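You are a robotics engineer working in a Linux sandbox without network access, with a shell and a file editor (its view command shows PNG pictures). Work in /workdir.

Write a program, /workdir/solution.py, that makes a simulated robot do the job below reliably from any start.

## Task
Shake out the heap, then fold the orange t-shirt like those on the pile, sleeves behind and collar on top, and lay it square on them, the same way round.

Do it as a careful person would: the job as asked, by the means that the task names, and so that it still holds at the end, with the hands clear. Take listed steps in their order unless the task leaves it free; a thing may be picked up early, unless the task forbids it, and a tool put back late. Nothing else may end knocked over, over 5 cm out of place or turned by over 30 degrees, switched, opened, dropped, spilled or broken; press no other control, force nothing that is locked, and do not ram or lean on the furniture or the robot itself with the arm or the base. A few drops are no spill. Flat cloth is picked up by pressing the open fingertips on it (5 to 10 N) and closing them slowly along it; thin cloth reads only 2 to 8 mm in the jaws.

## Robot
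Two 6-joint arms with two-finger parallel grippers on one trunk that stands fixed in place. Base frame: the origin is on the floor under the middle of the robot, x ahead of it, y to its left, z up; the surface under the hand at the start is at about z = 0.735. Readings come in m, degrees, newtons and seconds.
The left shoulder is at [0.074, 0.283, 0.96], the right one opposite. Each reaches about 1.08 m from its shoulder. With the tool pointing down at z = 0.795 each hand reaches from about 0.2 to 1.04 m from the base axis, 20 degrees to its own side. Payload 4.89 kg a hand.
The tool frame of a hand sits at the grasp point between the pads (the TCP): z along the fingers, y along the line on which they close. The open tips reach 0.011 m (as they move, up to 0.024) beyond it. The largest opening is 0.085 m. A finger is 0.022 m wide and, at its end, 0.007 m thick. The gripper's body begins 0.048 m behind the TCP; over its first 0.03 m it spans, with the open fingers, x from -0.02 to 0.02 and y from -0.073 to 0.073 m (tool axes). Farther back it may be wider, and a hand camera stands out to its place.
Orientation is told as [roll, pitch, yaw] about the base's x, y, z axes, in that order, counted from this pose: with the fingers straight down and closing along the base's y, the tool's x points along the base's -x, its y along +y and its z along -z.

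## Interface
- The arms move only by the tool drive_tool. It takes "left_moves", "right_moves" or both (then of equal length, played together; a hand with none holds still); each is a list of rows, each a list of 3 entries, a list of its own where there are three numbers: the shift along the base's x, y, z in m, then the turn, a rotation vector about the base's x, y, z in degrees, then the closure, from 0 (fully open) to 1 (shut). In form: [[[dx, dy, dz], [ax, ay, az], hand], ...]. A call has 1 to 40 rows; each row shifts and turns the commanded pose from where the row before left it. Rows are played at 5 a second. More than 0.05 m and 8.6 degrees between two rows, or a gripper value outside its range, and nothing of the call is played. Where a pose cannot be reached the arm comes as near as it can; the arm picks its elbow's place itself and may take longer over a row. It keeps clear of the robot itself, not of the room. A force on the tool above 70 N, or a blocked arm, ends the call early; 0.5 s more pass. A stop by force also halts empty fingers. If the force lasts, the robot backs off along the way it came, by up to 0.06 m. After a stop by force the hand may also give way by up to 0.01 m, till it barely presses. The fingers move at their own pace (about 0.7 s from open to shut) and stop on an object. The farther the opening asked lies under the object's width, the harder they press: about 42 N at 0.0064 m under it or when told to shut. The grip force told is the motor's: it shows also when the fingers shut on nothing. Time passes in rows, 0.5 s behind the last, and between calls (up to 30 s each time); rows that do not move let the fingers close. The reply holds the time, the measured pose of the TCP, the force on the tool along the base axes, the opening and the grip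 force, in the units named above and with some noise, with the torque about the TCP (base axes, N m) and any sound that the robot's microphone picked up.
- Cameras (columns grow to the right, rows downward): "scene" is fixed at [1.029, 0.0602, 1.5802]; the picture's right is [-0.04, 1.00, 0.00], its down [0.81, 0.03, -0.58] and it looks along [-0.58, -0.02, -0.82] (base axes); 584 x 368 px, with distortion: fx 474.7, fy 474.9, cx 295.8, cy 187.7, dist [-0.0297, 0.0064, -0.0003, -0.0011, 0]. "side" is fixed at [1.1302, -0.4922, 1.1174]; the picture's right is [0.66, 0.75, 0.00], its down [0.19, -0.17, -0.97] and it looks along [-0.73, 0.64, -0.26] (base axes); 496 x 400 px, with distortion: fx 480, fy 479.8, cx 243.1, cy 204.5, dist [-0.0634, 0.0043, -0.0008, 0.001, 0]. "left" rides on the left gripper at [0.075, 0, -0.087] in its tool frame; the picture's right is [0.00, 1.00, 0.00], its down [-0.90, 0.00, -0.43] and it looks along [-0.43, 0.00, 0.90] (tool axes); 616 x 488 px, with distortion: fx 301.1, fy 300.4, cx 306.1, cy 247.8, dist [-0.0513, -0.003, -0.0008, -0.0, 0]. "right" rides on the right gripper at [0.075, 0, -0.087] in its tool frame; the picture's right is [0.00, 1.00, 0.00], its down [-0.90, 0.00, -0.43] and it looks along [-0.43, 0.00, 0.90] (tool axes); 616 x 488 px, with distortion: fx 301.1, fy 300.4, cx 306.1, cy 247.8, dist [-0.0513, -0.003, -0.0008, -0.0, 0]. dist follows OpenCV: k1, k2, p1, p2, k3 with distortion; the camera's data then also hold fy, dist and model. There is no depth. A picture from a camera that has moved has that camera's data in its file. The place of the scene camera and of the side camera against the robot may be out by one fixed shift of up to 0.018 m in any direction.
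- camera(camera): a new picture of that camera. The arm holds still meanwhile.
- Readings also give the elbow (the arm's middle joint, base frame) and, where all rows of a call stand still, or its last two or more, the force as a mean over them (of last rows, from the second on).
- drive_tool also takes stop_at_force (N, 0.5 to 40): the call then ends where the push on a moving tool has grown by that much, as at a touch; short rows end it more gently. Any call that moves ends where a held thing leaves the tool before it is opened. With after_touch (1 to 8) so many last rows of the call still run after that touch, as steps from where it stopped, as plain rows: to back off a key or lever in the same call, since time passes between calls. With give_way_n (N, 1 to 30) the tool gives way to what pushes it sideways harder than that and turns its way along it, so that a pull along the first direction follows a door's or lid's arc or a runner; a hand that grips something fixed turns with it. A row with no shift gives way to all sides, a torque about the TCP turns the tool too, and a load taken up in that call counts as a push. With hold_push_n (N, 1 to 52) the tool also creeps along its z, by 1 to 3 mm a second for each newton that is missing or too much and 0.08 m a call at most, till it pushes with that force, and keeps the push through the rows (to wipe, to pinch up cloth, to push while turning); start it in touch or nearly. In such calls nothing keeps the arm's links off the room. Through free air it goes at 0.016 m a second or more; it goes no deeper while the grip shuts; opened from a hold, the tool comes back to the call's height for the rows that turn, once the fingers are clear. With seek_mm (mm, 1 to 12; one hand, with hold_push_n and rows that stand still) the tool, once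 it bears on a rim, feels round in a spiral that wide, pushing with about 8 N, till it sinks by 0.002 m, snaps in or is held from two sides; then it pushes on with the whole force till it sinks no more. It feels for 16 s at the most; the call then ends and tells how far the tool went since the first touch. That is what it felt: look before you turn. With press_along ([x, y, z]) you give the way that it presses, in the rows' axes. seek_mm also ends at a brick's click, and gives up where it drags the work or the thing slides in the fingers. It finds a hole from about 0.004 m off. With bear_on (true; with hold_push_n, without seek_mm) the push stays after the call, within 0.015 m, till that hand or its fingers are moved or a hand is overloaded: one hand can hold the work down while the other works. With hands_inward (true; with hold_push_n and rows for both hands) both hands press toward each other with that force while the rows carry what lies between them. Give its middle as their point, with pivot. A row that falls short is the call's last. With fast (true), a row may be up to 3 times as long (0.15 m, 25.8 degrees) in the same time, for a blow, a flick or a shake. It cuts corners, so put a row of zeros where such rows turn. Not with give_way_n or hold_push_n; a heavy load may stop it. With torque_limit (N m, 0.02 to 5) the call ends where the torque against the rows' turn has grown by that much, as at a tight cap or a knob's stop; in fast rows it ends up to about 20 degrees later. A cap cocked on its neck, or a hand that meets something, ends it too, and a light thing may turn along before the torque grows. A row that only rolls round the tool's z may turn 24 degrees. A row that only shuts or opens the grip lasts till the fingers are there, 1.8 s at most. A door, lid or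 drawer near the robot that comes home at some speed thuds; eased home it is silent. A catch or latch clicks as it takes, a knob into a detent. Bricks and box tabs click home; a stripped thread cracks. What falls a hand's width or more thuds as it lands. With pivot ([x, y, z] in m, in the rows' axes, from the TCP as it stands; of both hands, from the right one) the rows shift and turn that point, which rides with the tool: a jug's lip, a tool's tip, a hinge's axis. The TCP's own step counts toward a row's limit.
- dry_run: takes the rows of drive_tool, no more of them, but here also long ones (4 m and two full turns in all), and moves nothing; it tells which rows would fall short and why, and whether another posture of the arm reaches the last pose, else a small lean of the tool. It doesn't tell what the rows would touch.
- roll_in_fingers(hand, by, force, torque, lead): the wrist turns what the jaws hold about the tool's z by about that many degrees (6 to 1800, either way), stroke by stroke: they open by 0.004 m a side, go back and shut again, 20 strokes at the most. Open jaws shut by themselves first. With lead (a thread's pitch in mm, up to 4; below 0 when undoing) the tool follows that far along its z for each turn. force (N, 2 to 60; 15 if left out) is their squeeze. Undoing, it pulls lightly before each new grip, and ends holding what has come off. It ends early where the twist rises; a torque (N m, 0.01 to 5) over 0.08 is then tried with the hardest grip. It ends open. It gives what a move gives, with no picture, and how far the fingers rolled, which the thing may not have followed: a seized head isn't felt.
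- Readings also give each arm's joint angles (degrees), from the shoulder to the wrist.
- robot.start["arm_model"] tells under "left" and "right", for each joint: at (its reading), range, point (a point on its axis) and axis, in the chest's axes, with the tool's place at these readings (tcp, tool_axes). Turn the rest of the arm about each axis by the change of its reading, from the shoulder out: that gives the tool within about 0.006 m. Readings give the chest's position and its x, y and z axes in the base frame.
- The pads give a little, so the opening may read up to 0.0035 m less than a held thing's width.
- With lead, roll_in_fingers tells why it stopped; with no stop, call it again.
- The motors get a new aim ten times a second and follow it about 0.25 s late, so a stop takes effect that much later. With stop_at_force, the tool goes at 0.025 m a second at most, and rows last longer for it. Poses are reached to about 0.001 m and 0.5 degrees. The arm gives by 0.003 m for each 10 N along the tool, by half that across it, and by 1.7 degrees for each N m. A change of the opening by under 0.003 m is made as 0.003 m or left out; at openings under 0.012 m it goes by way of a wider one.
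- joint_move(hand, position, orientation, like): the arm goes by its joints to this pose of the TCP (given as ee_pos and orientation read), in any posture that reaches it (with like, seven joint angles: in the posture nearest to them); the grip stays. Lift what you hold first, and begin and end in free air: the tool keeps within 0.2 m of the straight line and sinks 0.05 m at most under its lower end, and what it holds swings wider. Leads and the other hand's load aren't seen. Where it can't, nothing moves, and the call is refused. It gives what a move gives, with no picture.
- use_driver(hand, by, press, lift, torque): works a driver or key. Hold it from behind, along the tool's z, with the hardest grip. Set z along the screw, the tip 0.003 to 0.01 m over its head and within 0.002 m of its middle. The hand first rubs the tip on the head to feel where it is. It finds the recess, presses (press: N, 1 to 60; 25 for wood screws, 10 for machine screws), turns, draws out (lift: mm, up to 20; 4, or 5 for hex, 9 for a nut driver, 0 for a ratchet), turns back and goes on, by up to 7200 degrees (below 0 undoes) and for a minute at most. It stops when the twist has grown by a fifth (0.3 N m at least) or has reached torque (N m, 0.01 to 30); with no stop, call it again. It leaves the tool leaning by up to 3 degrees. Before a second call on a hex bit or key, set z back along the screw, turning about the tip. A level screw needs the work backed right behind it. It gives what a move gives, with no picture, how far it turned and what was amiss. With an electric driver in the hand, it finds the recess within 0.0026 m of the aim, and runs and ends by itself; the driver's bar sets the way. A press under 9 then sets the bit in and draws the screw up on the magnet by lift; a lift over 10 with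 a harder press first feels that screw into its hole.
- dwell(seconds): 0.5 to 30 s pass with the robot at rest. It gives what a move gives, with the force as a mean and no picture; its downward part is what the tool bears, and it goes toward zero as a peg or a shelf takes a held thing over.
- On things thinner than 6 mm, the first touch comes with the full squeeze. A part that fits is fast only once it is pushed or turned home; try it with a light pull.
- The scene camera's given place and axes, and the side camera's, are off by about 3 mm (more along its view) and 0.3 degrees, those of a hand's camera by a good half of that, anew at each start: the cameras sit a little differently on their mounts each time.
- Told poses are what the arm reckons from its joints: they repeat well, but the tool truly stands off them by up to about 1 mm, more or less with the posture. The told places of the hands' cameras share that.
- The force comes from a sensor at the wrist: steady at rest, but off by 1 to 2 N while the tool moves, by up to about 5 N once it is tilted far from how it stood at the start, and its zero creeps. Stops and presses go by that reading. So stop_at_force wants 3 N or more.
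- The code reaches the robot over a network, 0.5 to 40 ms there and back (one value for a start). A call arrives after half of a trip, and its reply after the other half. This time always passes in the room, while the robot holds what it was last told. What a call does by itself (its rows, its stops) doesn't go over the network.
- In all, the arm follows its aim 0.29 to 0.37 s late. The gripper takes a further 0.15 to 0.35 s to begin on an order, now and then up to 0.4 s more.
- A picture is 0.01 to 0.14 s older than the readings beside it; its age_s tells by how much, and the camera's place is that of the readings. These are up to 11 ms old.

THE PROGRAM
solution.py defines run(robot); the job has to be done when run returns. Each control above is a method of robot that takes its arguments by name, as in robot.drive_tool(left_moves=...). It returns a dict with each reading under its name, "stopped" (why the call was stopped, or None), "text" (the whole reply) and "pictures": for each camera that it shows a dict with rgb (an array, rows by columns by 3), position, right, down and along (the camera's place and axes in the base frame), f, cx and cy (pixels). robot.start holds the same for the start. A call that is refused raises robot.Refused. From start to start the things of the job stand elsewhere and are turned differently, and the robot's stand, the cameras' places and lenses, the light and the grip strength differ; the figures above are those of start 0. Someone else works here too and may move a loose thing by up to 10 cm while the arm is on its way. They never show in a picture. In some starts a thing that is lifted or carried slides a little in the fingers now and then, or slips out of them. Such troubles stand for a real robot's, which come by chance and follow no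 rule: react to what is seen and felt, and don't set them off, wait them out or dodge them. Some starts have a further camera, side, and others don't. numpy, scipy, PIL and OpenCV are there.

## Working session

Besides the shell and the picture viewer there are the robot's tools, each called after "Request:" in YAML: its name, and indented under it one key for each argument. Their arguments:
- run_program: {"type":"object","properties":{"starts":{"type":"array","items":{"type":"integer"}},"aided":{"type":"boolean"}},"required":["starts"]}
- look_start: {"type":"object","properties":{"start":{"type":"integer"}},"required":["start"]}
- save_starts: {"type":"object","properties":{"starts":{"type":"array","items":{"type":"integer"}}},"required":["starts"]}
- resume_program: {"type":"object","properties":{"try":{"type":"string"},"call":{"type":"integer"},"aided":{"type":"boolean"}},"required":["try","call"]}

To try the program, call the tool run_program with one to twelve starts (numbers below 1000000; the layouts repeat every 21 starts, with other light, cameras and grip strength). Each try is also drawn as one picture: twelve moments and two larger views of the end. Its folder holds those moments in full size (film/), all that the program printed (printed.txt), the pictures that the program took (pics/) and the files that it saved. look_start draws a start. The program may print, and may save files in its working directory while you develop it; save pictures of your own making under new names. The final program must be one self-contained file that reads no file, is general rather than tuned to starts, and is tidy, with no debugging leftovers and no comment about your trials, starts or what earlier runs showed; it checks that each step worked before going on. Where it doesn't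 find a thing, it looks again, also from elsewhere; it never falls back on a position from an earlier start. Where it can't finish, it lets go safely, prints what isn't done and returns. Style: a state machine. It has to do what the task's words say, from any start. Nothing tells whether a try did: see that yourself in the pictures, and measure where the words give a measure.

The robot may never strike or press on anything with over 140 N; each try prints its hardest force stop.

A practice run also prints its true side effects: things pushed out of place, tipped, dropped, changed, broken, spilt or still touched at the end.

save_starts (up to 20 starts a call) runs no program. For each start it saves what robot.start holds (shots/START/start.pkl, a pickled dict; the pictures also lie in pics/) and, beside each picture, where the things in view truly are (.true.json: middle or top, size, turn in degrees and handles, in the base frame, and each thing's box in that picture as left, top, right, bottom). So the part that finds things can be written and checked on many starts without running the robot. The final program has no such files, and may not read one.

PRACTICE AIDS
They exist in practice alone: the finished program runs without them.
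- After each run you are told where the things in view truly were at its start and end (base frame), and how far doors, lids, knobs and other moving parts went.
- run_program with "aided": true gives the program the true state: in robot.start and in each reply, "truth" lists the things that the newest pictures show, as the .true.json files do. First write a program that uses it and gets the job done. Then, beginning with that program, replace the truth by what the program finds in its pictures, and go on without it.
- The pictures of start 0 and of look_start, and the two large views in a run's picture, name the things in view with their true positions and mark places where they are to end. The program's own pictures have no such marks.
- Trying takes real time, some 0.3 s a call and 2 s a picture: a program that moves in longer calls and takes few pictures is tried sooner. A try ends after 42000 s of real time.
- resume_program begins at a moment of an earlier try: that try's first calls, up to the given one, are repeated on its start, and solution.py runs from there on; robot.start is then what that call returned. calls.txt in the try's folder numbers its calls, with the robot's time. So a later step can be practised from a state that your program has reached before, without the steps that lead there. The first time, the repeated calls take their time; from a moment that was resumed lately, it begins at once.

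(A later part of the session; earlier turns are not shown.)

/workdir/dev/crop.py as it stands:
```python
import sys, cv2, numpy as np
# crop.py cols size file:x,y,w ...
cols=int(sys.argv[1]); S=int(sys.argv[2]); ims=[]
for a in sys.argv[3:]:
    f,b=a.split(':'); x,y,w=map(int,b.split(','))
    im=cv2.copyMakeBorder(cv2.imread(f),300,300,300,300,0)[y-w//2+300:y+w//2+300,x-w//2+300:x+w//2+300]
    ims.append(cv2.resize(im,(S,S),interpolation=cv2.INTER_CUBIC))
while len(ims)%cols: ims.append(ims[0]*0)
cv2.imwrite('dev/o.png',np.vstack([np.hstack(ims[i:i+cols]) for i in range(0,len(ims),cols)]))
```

View /workdir/dev/o.png

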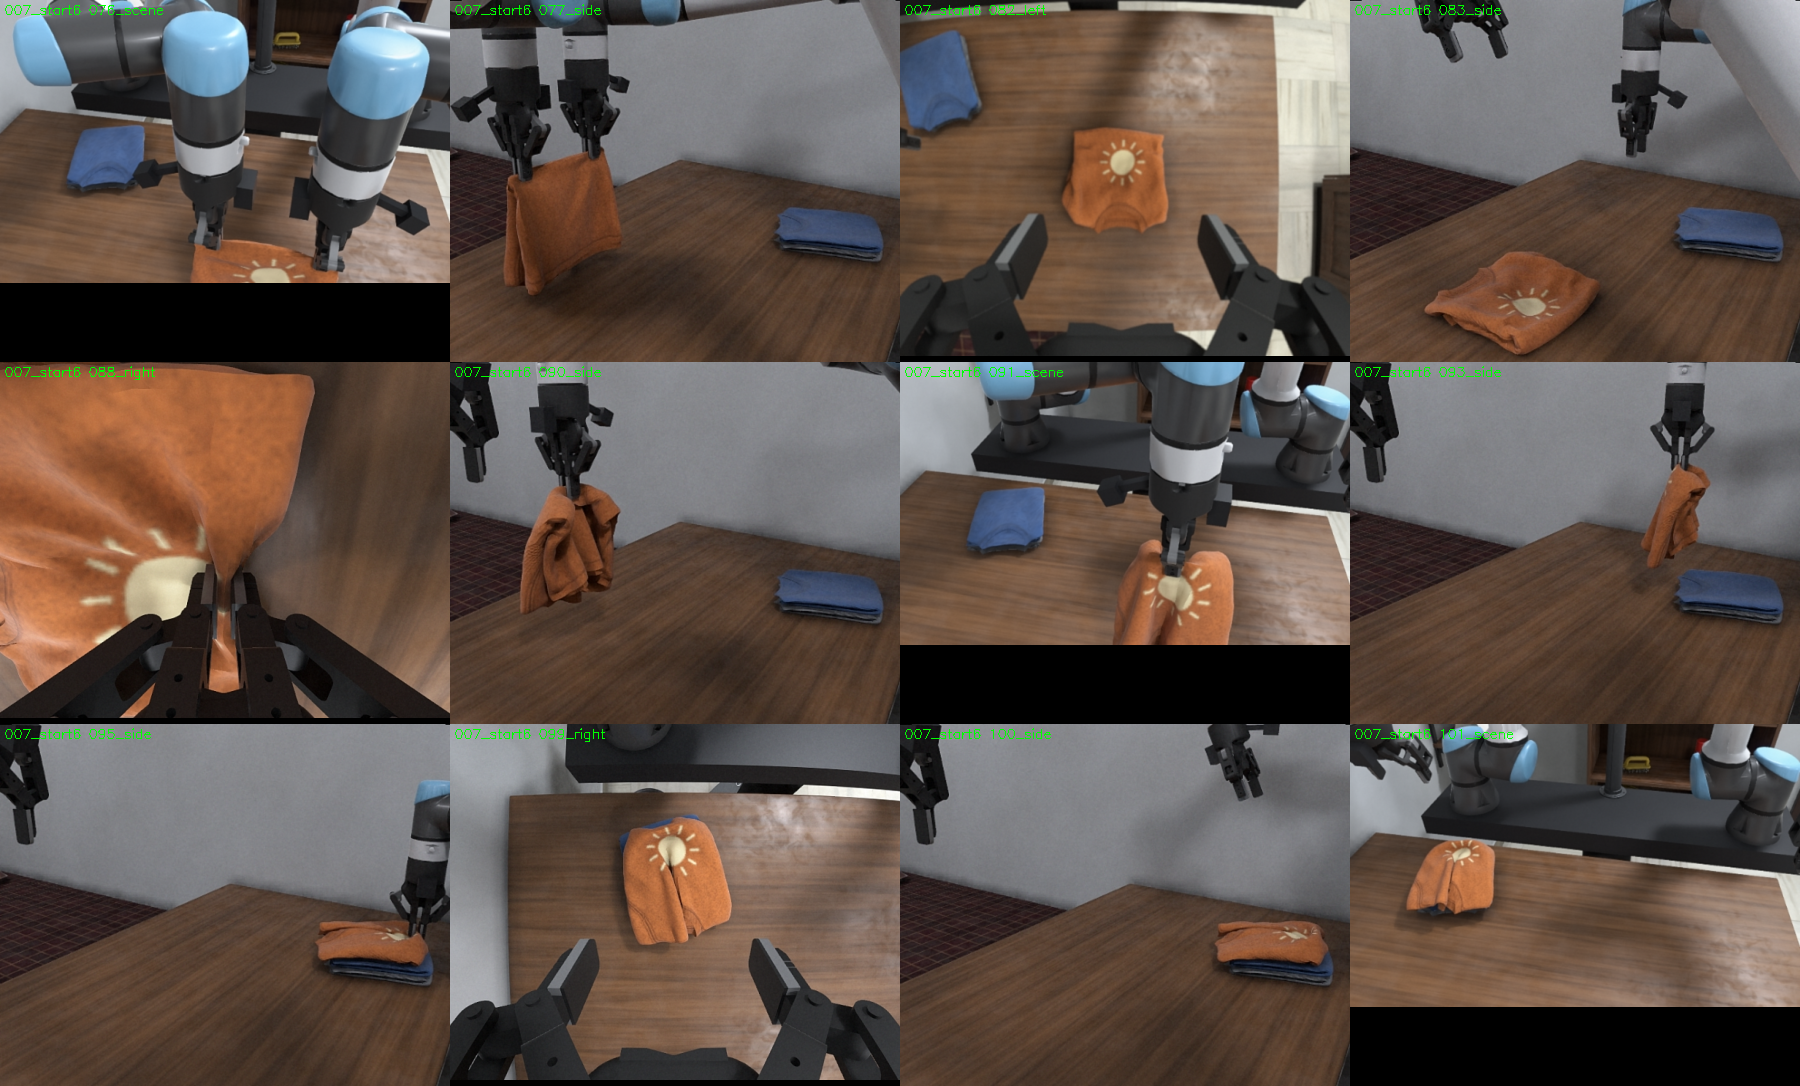

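```bash
cd /workdir; grep -h "^cam \(scene\|left\)" runs/006_start6/printed.txt runs/007_start6/printed.txt | sed "s/'centre': [^]]*\], //; s/'own_corners'://" | cut -c1-220; B=runs/006_start6/pics; C=runs/007_start6/pics; python3 dev/crop.py 4 440 $B/042_side.png:345,330,130 $B/060_side.png:335,330,130 $B/066_side.png:340,345,110 $B/067_scene.png:355,225,130 $C/077_side.png:125,245,180 $C/083_side.png:175,335,200 $C/082_left.png:295,245,190 $B/034_left.png:305,100,200
```

```text
cam scene {'top_z': 1.224,  [[0.813, 0.255, 1.215], [0.814, -0.057, 1.214], [0.848, -0.109, 0.883], [0.851, 0.283, 0.901]], 'lies_open': 0.15, 'neck': [0.831, 0.093, 0.813]}
cam left {'top_z': 0.757,  [[0.344, 0.253, 0.753], [0.332, -0.049, 0.753], [0.657, -0.154, 0.742], [0.658, 0.314, 0.744]], 'lies_open': 0.97, 'neck': [0.747, 0.081, 0.737]}
cam scene {'top_z': 0.933,  [[0.342, 0.108, 0.804], [0.346, -0.019, 0.753], [0.651, -0.147, 0.743], [0.676, 0.055, 0.791]], 'lies_open': 0.41, 'neck': [0.749, 0.016, 0.845]}
cam scene {'top_z': 0.762,  [[0.343, 0.184, 0.736], [0.337, -0.026, 0.753], [0.653, -0.138, 0.746], [0.66, 0.093, 0.742]], 'lies_open': 0.73, 'neck': [0.751, 0.101, 0.737]}
cam left {'top_z': 0.759,  [[0.343, 0.172, 0.738], [0.337, -0.026, 0.753], [0.653, -0.139, 0.746], [0.66, 0.093, 0.742]], 'lies_open': 0.74, 'neck': [0.751, 0.1, 0.737]}
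cam scene {'top_z': 0.934,  [[0.348, 0.167, 0.738], [0.352, 0.095, 0.845], [0.687, 0.088, 0.806], [0.659, 0.09, 0.742]], 'lies_open': 0.3, 'neck': [0.751, 0.142, 0.822]}
cam scene {'top_z': 0.766,  [[0.345, 0.169, 0.737], [0.348, -0.001, 0.736], [0.693, 0.065, 0.745], [0.659, 0.089, 0.741]], 'lies_open': 0.58, 'neck': [0.75, 0.081, 0.737]}
cam left {'top_z': 0.77,  [[0.345, 0.169, 0.737], [0.349, 0.001, 0.737], [0.693, 0.065, 0.745], [0.659, 0.089, 0.741]], 'lies_open': 0.58, 'neck': [0.75, 0.082, 0.737]}
cam scene {'top_z': 0.77,  [[0.345, 0.169, 0.737], [0.349, 0.001, 0.737], [0.693, 0.065, 0.745], [0.659, 0.089, 0.741]], 'lies_open': 0.58, 'neck': [0.75, 0.082, 0.737]}
cam scene {'top_z': 0.973,  [[0.72, 0.163, 0.772], [0.699, -0.027, 0.786], [0.721, 0.041, 0.789], [0.712, 0.104, 0.814]], 'lies_open': 0.11, 'neck': [0.744, 0.091, 0.746]}
cam left {'top_z': 0.775,  [[0.672, 0.166, 0.742], [0.639, -0.031, 0.749], [0.666, 0.046, 0.741], [0.641, 0.105, 0.746]], 'lies_open': 0.35, 'neck': [0.72, 0.092, 0.737]}
cam scene {'top_z': 1.038,  [[0.705, 0.107, 0.856], [0.657, 0.038, 0.848], [0.689, 0.063, 0.838], [0.683, 0.097, 0.884]], 'lies_open': 0.13, 'neck': [0.703, 0.082, 0.823]}
cam scene {'top_z': 0.83,  [[0.44, -0.299, 0.786], [0.441, -0.368, 0.778], [0.474, -0.347, 0.78], [0.415, -0.318, 0.785]], 'lies_open': 0.28, 'neck': [0.467, -0.32, 0.778]}
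```

View /workdir/dev/o.png

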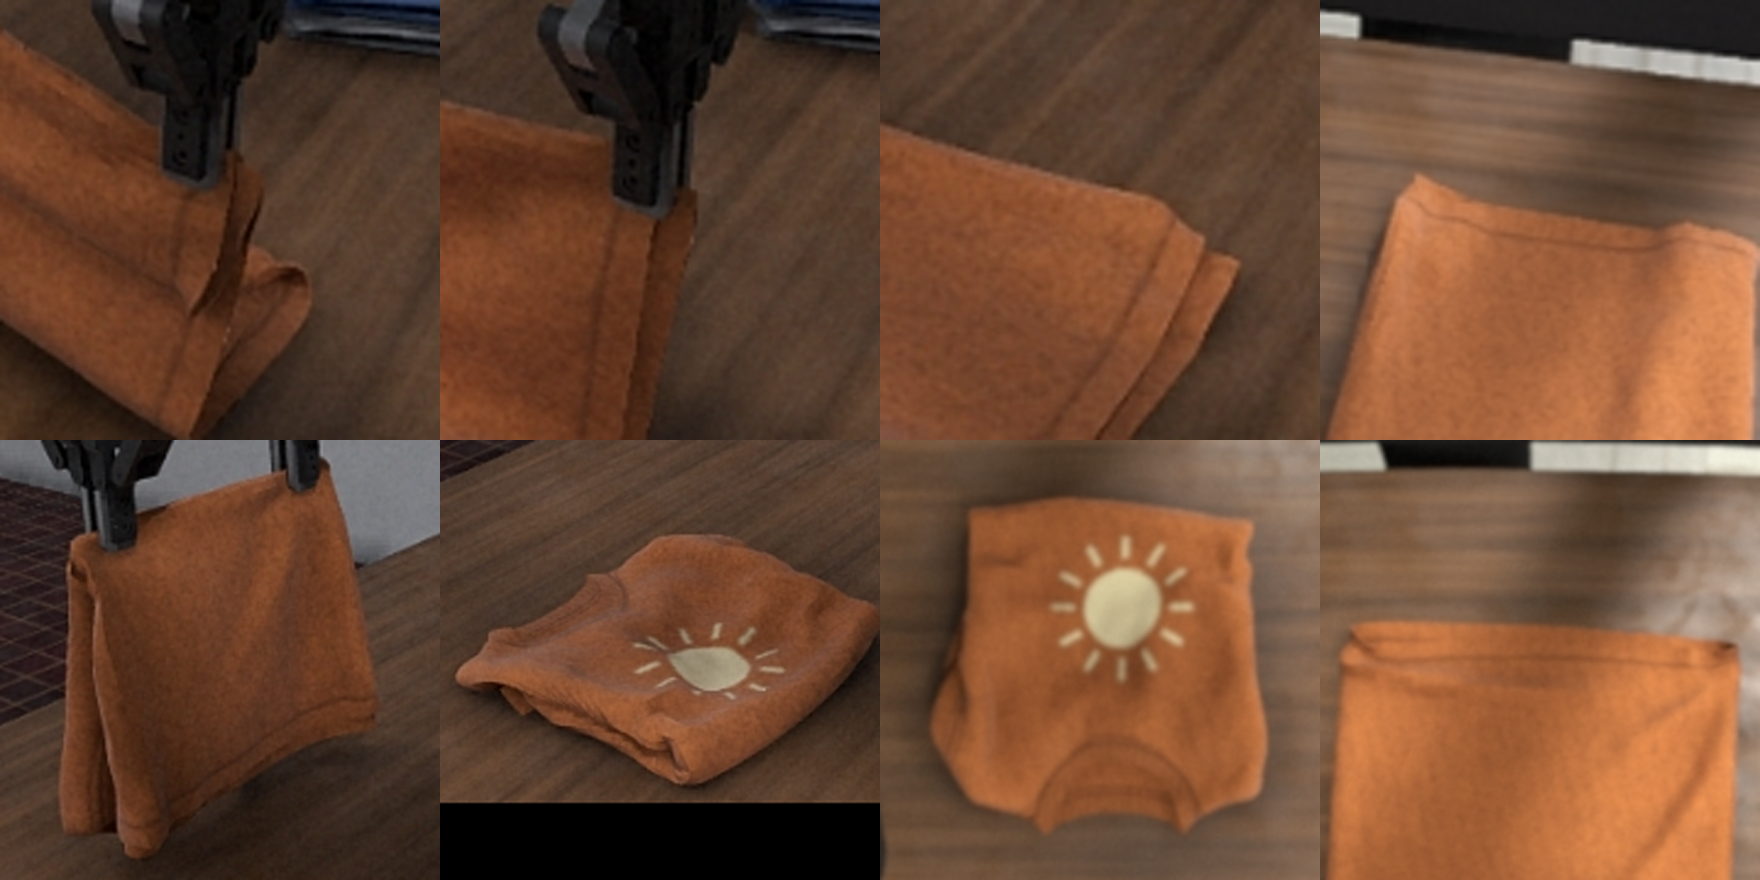

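```bash
cd /workdir; ls; ls dev runs; cat dev/base.py; cat dev/e5.py; cat dev/e6.py; cat dev/e2.py
```

```text
dev
pics
runs
shots
solution.py
start0
dev:
base.py
crop.py
e1.py
e2.py
e3.py
e4.py
e5.py
e6.py
geo.py
last.sh
mont.py
o.png
o1.png
o2.png
ov.py
sheet.py
sheet_left.png
sheet_right.png
sheet_scene.png
sheet_side.png
t1.py
t2.py
t3.py

runs:
002_start0
003_start0
003_start2
003_start6
004_start6
005_start6
006_start6
007_start6
import time, pickle
import numpy as np, cv2
from scipy.spatial.transform import Rotation as Rot
np.set_printoptions(precision=3,suppress=True,linewidth=200)
HANDS=('left','right')
TZ=0.735
def rot(roll=0,pitch=0,yaw=0): return Rot.from_euler('xyz',[roll,pitch,yaw],degrees=True)
def ext(w): return 0.011+0.0571*np.sqrt(1-((w/2-0.0052)/0.0571)**2)-0.0432
def clo(w): return float(np.clip(1-w/0.0852,0,1))
def yaw_for(d,near=0):
    a=np.degrees(np.arctan2(d[1],d[0]))-90
    return (a-near+90)%180-90+near
class Rig:
    def __init__(s,robot):
        s.r=robot; s.last=robot.start; s.t0=time.time()
        s.grip={h:(clo(s.last[h+'_opening']) if s.last[h+'_gripper_force']<10 else 1.0) for h in HANDS}
        s.p={h:s.pos(h) for h in HANDS}; s.o={h:s.ori(h) for h in HANDS}
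        s.truth=s.last.get('truth')
    def pos(s,h): return np.array(s.last[h+'_ee_pos'],float)
    def ori(s,h): return rot(*s.last[h+'_orientation'])
    def drive(s,**kw):
        t=time.time()
        s.last=L=s.r.drive_tool(**kw)
        hs=[h for h in HANDS if h+'_moves' in kw]
        note=[l for l in L['text'].split('\n') if ':' not in l[:22] and 'joints allow' not in l]
        print('t=%.1f r%.0f'%(L['clock'],time.time()-t),*[f"{h[0]}{L[h+'_ee_pos']}{L[h+'_orientation']} F{L[h+'_force']} o{L[h+'_opening']} g{L[h+'_gripper_force']}" for h in hs],*note,flush=True)
        for h in hs:
            rows=kw[h+'_moves']; s.grip[h]=rows[-1][2]
            for r in rows:
                s.p[h]=s.p[h]+np.array(r[0]); s.o[h]=Rot.from_rotvec(r[1],degrees=True)*s.o[h]
            if L['stopped'] or 'hold_push_n' in kw or np.linalg.norm(s.p[h]-s.pos(h))>0.012:
                s.p[h]=s.pos(h); s.o[h]=s.ori(h)
        return L
    def path(s,*legs,step=0.048,turn=8.4,**kw):
        """each leg: dict hand->(pos,ori,grip), optional n (rows)"""
        hs=[h for h in HANDS if any(h in l for l in legs)]
        rows={h:[] for h in hs}; P=dict(s.p); O=dict(s.o); G=dict(s.grip)
        for leg in legs:
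            n=leg.get('n',1); D={}
            for h in hs:
                p,o,c=(list(leg.get(h,()))+[None]*3)[:3]
                d=np.zeros(3) if p is None else np.array(p,float)-P[h]
                w=np.zeros(3) if o is None else (o*O[h].inv()).as_rotvec(degrees=True)
                if c is not None: G[h]=c
                D[h]=(d,w); P[h]=P[h]+d; O[h]=O[h] if o is None else o
                n=max(n,int(np.ceil(np.linalg.norm(d)/leg.get('step',step))),int(np.ceil(np.linalg.norm(w)/turn)))
            for h,(d,w) in D.items(): rows[h]+=[[list(map(float,d/n)),list(map(float,w/n)),float(G[h])]]*n
        N=len(rows[hs[0]])
        for i in range(0,N,40):
            L=s.drive(**{h+'_moves':v[i:i+40] for h,v in rows.items()},**kw)
            if L['stopped']: break
        return L
    def pinch(s,w=0.04,dz=0.0,**spots):
        """spots: hand->(x,y,yaw)"""
        z=TZ+ext(w)+dz
        s.path({h:([x,y,z+0.06],rot(0,0,a),clo(w)) for h,(x,y,a) in spots.items()},
               {h:([x,y,z+0.008],) for h,(x,y,a) in spots.items()},
               {h:([x,y,z],) for h,(x,y,a) in spots.items()})
        s.drive(**{h+'_moves':[[[0,0,(ext(0)-ext(w))/4],[0,0,0],1]]*4 for h in spots})
    def release(s,*hs,w=0.03,up=0.07):
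        s.path({h:(s.p[h]+[0,0,.001],None,clo(w)) for h in hs},dict(n=2),{h:(s.p[h]+[0,0,up],) for h in hs})
    def arc(s,height,n=7,**goals):
        legs=[]; P=dict(s.p)
        for t in np.linspace(0,np.pi,n+1)[1:]:
            f=(1-np.cos(t))/2
            legs.append({h:(P[h]+(np.array(q)-P[h])*f+[0,0,height[h]*np.sin(t)],) for h,q in goals.items()})
        s.path(*legs)
    def look(s,x=0.62,y=0.1,z=1.15):
        s.path(dict(left=([x,y,z],rot(0,25,0),0),right=([0.55,-0.25,0.95],rot(0,0,0),clo(.04))))
        return s.cam('left')
    def cam(s,c):
        L=s.r.camera(camera=c); s.truth=L.get('truth')
        t=s.shirt()
        print('cam',c,{k:v for k,v in t.items() if k not in('box','name','corners')} if t else '',flush=True)
        return L['pictures'][c]
    def shirt(s):
        for th in s.truth or []:
            if 'orange' in th['name']: return th
def run(robot):
    g=Rig(robot); t=g.shirt()
    L=np.array(t['own_corners'][0][:2]); R=np.array(t['own_corners'][1][:2])
    v=(L-R)/np.linalg.norm(L-R); u=np.array([v[1],-v[0]]); W=np.linalg.norm(L-R)
    pl=L-0.010*u-0.010*v; pr=R-0.010*u+0.010*v; a=yaw_for(v)
    g.path(dict(left=([*pl,0.9],rot(0,0,a-90),clo(.04)),right=([*pr,0.9],rot(0,0,a+90),clo(.04))))
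    g.pinch(left=(*pl,a-90),right=(*pr,a+90))
    Y=0.1; w=W-0.02
    def both(x,z,p=0): return dict(left=([x,Y+w/2,z],rot(0,p,0)*rot(0,0,-90)),right=([x,Y-w/2,z],rot(0,p,0)*rot(0,0,90)))
    g.path(both(0.45,1.0),both(0.55,1.24,-20),both(0.80,1.23,-40),dict(n=2))
    g.cam('scene')
    g.path(both(0.80,1.19,-40),both(0.74,1.13,-35),both(0.40,0.79,0),both(0.36,0.768,0))
    g.release('left','right',w=0.04)
    g.look(0.64); t=g.shirt(); C=np.array(t['own_corners']); N=np.array(t['neck'][:2])
    M=(C[0,:2]+C[1,:2])/2; u=(N-M)/np.linalg.norm(N-M); v=np.array([-u[1],u[0]]); a=yaw_for(v)
    for side in (1,-1):
        ps=N-0.022*u+side*0.09*v; ph=M+0.013*u+side*0.09*v
        g.path(dict(left=([*ps,0.88],rot(0,0,a),clo(.04)),right=([*ph,0.88],rot(0,0,a),clo(.04))))
        g.pinch(left=(*ps,a),right=(*ph,a))
        def at(d1,h1,d2,h2): return dict(left=([*(ps-side*d1*v),0.76+h1],),right=([*(ph-side*d2*v),0.76+h2],))
        g.path(at(0.04,0.07,0.04,0.06),at(0.15,0.185,0.10,0.12),dict(n=2),step=0.04)
        g.cam('scene'); g.cam('side')
        g.path(at(0.12,0.13,0.08,0.075),at(0.02,0.03,0.02,0.02),at(-0.005,0.012,-0.005,0.008),step=0.03)
        g.cam('scene')
        g.release('left','right',w=0.03)
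        g.look(0.64)
    g.cam('side'); g.cam('scene')
def run(robot):
    g=Rig(robot)
    a=-2.5; u=np.array([np.cos(np.radians(a)),np.sin(np.radians(a))]); v=np.array([-u[1],u[0]])
    c=np.array([0.529,0.089]); pl=c+0.075*v; pr=c-0.075*v
    g.path(dict(left=([*pl,0.9],rot(0,0,a-90),clo(.04)),right=([*pr,0.9],rot(0,0,a+90),clo(.04))))
    g.pinch(left=(*pl,a-90),right=(*pr,a+90),dz=0.001)
    def at(d,h): return dict(left=([*(pl+d*u),0.76+h],),right=([*(pr+d*u),0.76+h],))
    g.path(at(0.06,0.07),at(0.19,0.22),dict(n=2),step=0.04)
    g.cam('scene'); g.cam('side')
    g.path(at(0.16,0.17),at(0.01,0.03),at(-0.02,0.012),step=0.03)
    g.release('left','right',w=0.04)
    g.look(0.64); g.cam('side'); t=g.shirt(); print(t)
    # one-handed transfer
    p=c-0.02*u+0.008*u
    g.path(dict(left=([0.6,0.35,1.1],rot(0,0,0)),right=([*p,0.87],rot(0,0,a+90),clo(.05))))
    g.pinch(right=(*p,a+90),w=0.05,dz=0.001)
    g.cam('right')
    g.path(dict(right=([*(p+0.05*u),0.82],)),dict(right=([*(p+0.17*u),1.04],)),step=0.04)
    g.cam('side'); g.cam('scene')
    b=16; U=np.array([np.cos(np.radians(b)),np.sin(np.radians(b))]); P=np.array([0.371,-0.345])-0.1*U
    g.path(dict(right=([*(P+0.22*U),1.04],rot(0,0,b+90))),dict(n=2),step=0.04)
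    g.cam('side')
    g.path(dict(right=([*(P+0.21*U),1.01],)),dict(right=([*(P+0.03*U),0.835],)),dict(right=([*P,0.81],)),step=0.03)
    g.cam('side')
    g.release('right',w=0.05)
    g.path(dict(right=([0.46,-0.345,1.1],rot(0,25,0),0)))
    g.cam('right'); g.cam('side'); g.cam('scene'); print(g.shirt())
def run(robot):
    print('wall',time.time())
    g=Rig(robot); t=g.shirt(); c=np.array(t['centre'][:2])
    var={0.6974:0,0.5385:1,0.5919:2}[robot.start['left_ee_pos'][0]]
    a=np.array(t['own_corners'][2][:2]); b=np.array(t['own_corners'][3][:2])
    u=(b-a)/np.linalg.norm(b-a); v=np.array([-u[1],u[0]])
    pa=a-0.010*u-0.012*v; pb=b+0.014*u
    da=np.cos(.24)*u+np.sin(.24)*v
    g.path(dict(left=([*pb,0.93],rot(0,0,yaw_for(u,-60)),clo(.05)),right=([*pa,0.93],rot(0,0,yaw_for(da,-60)),clo(.05))))
    g.pinch(left=(*pb,yaw_for(u,-60),TZ-0.001),right=(*pa,yaw_for(da,-60),TZ-0.001),n=[5,3,8][var])
    X=[0.62,0.55,0.55][var]; Y=0.1
    def both(x,z,w): return dict(left=([x,Y+w/2,z],rot(0,0,0)),right=([x,Y-w/2,z],rot(0,0,0)))
    g.path(dict(left=([*pb,0.95],),right=([*pa,0.95],)),both(X,1.28,0.42))
    g.cam('scene')
    g.path(both(X,1.28,0.58),stop_at_force=4,step=0.02)
    w=g.pos('left')[1]-g.pos('right')[1]-0.005; print('width',w)
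    g.cam('scene'); g.cam('side')
    g.path(both(X,1.28,w),both(X+.1,1.28,w),both(X-.05,1.28,w),both(X+.1,1.28,w),both(X-.05,1.28,w),both(X,1.28,w),dict(n=3),fast=True,step=0.15)
    g.cam('scene'); g.cam('side')
    if var==0:
        g.path(both(0.80,1.2,w),both(0.78,1.12,w),both(0.42,0.79,w))
    elif var==1:
        g.path(both(0.45,1.25,w),dict(n=3))
        g.path(both(0.75,1.2,w),both(0.65,0.95,w),both(0.5,0.82,w),dict(**both(0.36,0.79,w),step=0.07),fast=True,step=0.15)
    else:
        g.path(both(0.72,1.2,w),dict(n=3),both(0.72,1.12,w),both(0.34,0.79,w),step=0.035)
    g.path(dict(left=(None,None,0.5),right=(None,None,0.5)))
    g.path(dict(left=(g.p['left']+[0,0.03,0.08],),right=(g.p['right']+[0,-.03,0.08],)),dict(left=([0.75,0.1,1.17],rot(0,25,0),0),right=([0.45,-0.45,1.1],rot(0,0,0),0)))
    g.cam('left'); g.cam('scene')
    print('wall',time.time())
```

```bash
cd /workdir; cat dev/geo.py dev/ov.py dev/mont.py dev/crop.py dev/last.sh; ls runs/*; ls shots/0 shots/0/pics
```

```text
import numpy as np, cv2, json, pickle
def loadpic(path):
    d=json.load(open(path.replace('.png','.json')))
    d={k:(np.array(v) if isinstance(v,list) else v) for k,v in d.items()}
    d['rgb']=cv2.imread(path)[:,:,::-1].copy()
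    return d
def project(p,P):
    P=np.asarray(P,float); d=P-p['position']
    z=d@p['along']; z=np.where(z>1e-3,z,np.nan)
    x=d@p['right']/z; y=d@p['down']/z
    k1,k2,p1,p2,k3=p['dist']; r2=x*x+y*y
    s=1+k1*r2+k2*r2*r2+k3*r2**3
    u=x*s+2*p1*x*y+p2*(r2+2*x*x); v=y*s+p1*(r2+2*y*y)+2*p2*x*y
    u=np.where(r2<2.5,u,np.nan)
    return np.stack([u*p['f']+p['cx'],v*p['fy']+p['cy']],-1)
def ortho(p,z=0.735,x0=0.1,x1=1.3,y0=-1.0,y1=0.7,res=0.002):
    xs=np.arange(x0,x1,res); ys=np.arange(y0,y1,res)
    X,Y=np.meshgrid(xs,ys,indexing='ij')
    uv=np.nan_to_num(project(p,np.stack([X,Y,np.full_like(X,z)],-1)),nan=-1e4).astype(np.float32)
    return cv2.remap(p['rgb'],uv[...,0],uv[...,1],cv2.INTER_CUBIC)
import sys; sys.path.insert(0,'dev')
from geo import *
# ov.py res x0 x1 y0 y1 z files...
r,x0,x1,y0,y1,z=map(float,sys.argv[1:7]); ims=[]
for f in sys.argv[7:]:
    im=ortho(loadpic(f),z,x0,x1,y0,y1,r).copy()
    for x in np.arange(np.ceil(x0*20)/20,x1,0.05):
        for y in np.arange(np.ceil(y0*20)/20,y1,0.05):
            cv2.circle(im,(int((y-y0)/r),int((x-x0)/r)),1,(0,255,255),-1)
        cv2.putText(im,'%.2f'%x,(0,int((x-x0)/r)+4),0,0.35,(0,255,0),1)
    for y in np.arange(np.ceil(y0*10)/10,y1,0.1): cv2.putText(im,'%.1f'%y,(int((y-y0)/r)-10,10),0,0.35,(0,255,0),1)
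    ims.append(im)
c=max(1,1800//ims[0].shape[1])
c=min(c,len(ims))
while len(ims)%c: ims.append(ims[0]*0)
cv2.imwrite('dev/o.png',np.vstack([np.hstack(ims[i:i+c]) for i in range(0,len(ims),c)])[:,:,::-1])
import sys, cv2, numpy as np, os
# usage: mont.py out cols width files...
out=sys.argv[1]; cols=int(sys.argv[2]); w=int(sys.argv[3]); fs=sys.argv[4:]
ims=[]
for f in fs:
    im=cv2.imread(f); h=int(im.shape[0]*w/im.shape[1]); im=cv2.resize(im,(w,h),interpolation=cv2.INTER_AREA if w<im.shape[1] else cv2.INTER_CUBIC)
    p=f.split('/'); lab=(p[1][:14]+' ' if len(p)>2 else '')+p[-1][:-4]
    cv2.putText(im,lab,(4,14),0,0.45,(0,255,0),1); ims.append(im)
H=max(i.shape[0] for i in ims)
ims=[np.vstack([i,np.zeros((H-i.shape[0],w,3),np.uint8)]) for i in ims]
while len(ims)%cols: ims.append(np.zeros_like(ims[0]))
cv2.imwrite(out,np.vstack([np.hstack(ims[i:i+cols]) for i in range(0,len(ims),cols)]))
import sys, cv2, numpy as np
# crop.py cols size file:x,y,w ...
cols=int(sys.argv[1]); S=int(sys.argv[2]); ims=[]
for a in sys.argv[3:]:
    f,b=a.split(':'); x,y,w=map(int,b.split(','))
    im=cv2.copyMakeBorder(cv2.imread(f),300,300,300,300,0)[y-w//2+300:y+w//2+300,x-w//2+300:x+w//2+300]
    ims.append(cv2.resize(im,(S,S),interpolation=cv2.INTER_CUBIC))
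while len(ims)%cols: ims.append(ims[0]*0)
cv2.imwrite('dev/o.png',np.vstack([np.hstack(ims[i:i+cols]) for i in range(0,len(ims),cols)]))
#!/bin/bash
# last.sh n cols width
cd /workdir; date; R=runs/$(ls runs | tail -1); echo $R; cut -c1-${W:-260} $R/printed.txt | grep -v ^cam; python3 dev/mont.py dev/o.png ${2:-3} ${3:-560} $(ls $R/pics/*.png | tail -${1:-9})
runs/002_start0:
calls.txt
film
film.png
pics
printed.txt
solution.py

runs/003_start0:
calls.txt
film
film.png
pics
printed.txt
solution.py

runs/003_start2:
calls.txt
film
film.png
pics
printed.txt
solution.py

runs/003_start6:
calls.txt
film
film.png
pics
printed.txt
solution.py

runs/004_start6:
calls.txt
film
film.png
pics
printed.txt
solution.py

runs/005_start6:
calls.txt
film
film.png
pics
printed.txt
solution.py

runs/006_start6:
calls.txt
film
film.png
pics
printed.txt
solution.py

runs/007_start6:
calls.txt
film
film.png
pics
printed.txt
solution.py
shots/0:
pics
start.pkl

shots/0/pics:
000_left.json
000_left.png
000_left.true.json
000_right.json
000_right.png
000_right.true.json
000_scene.json
000_scene.png
000_scene.true.json
000_side.json
000_side.png
000_side.true.json
```

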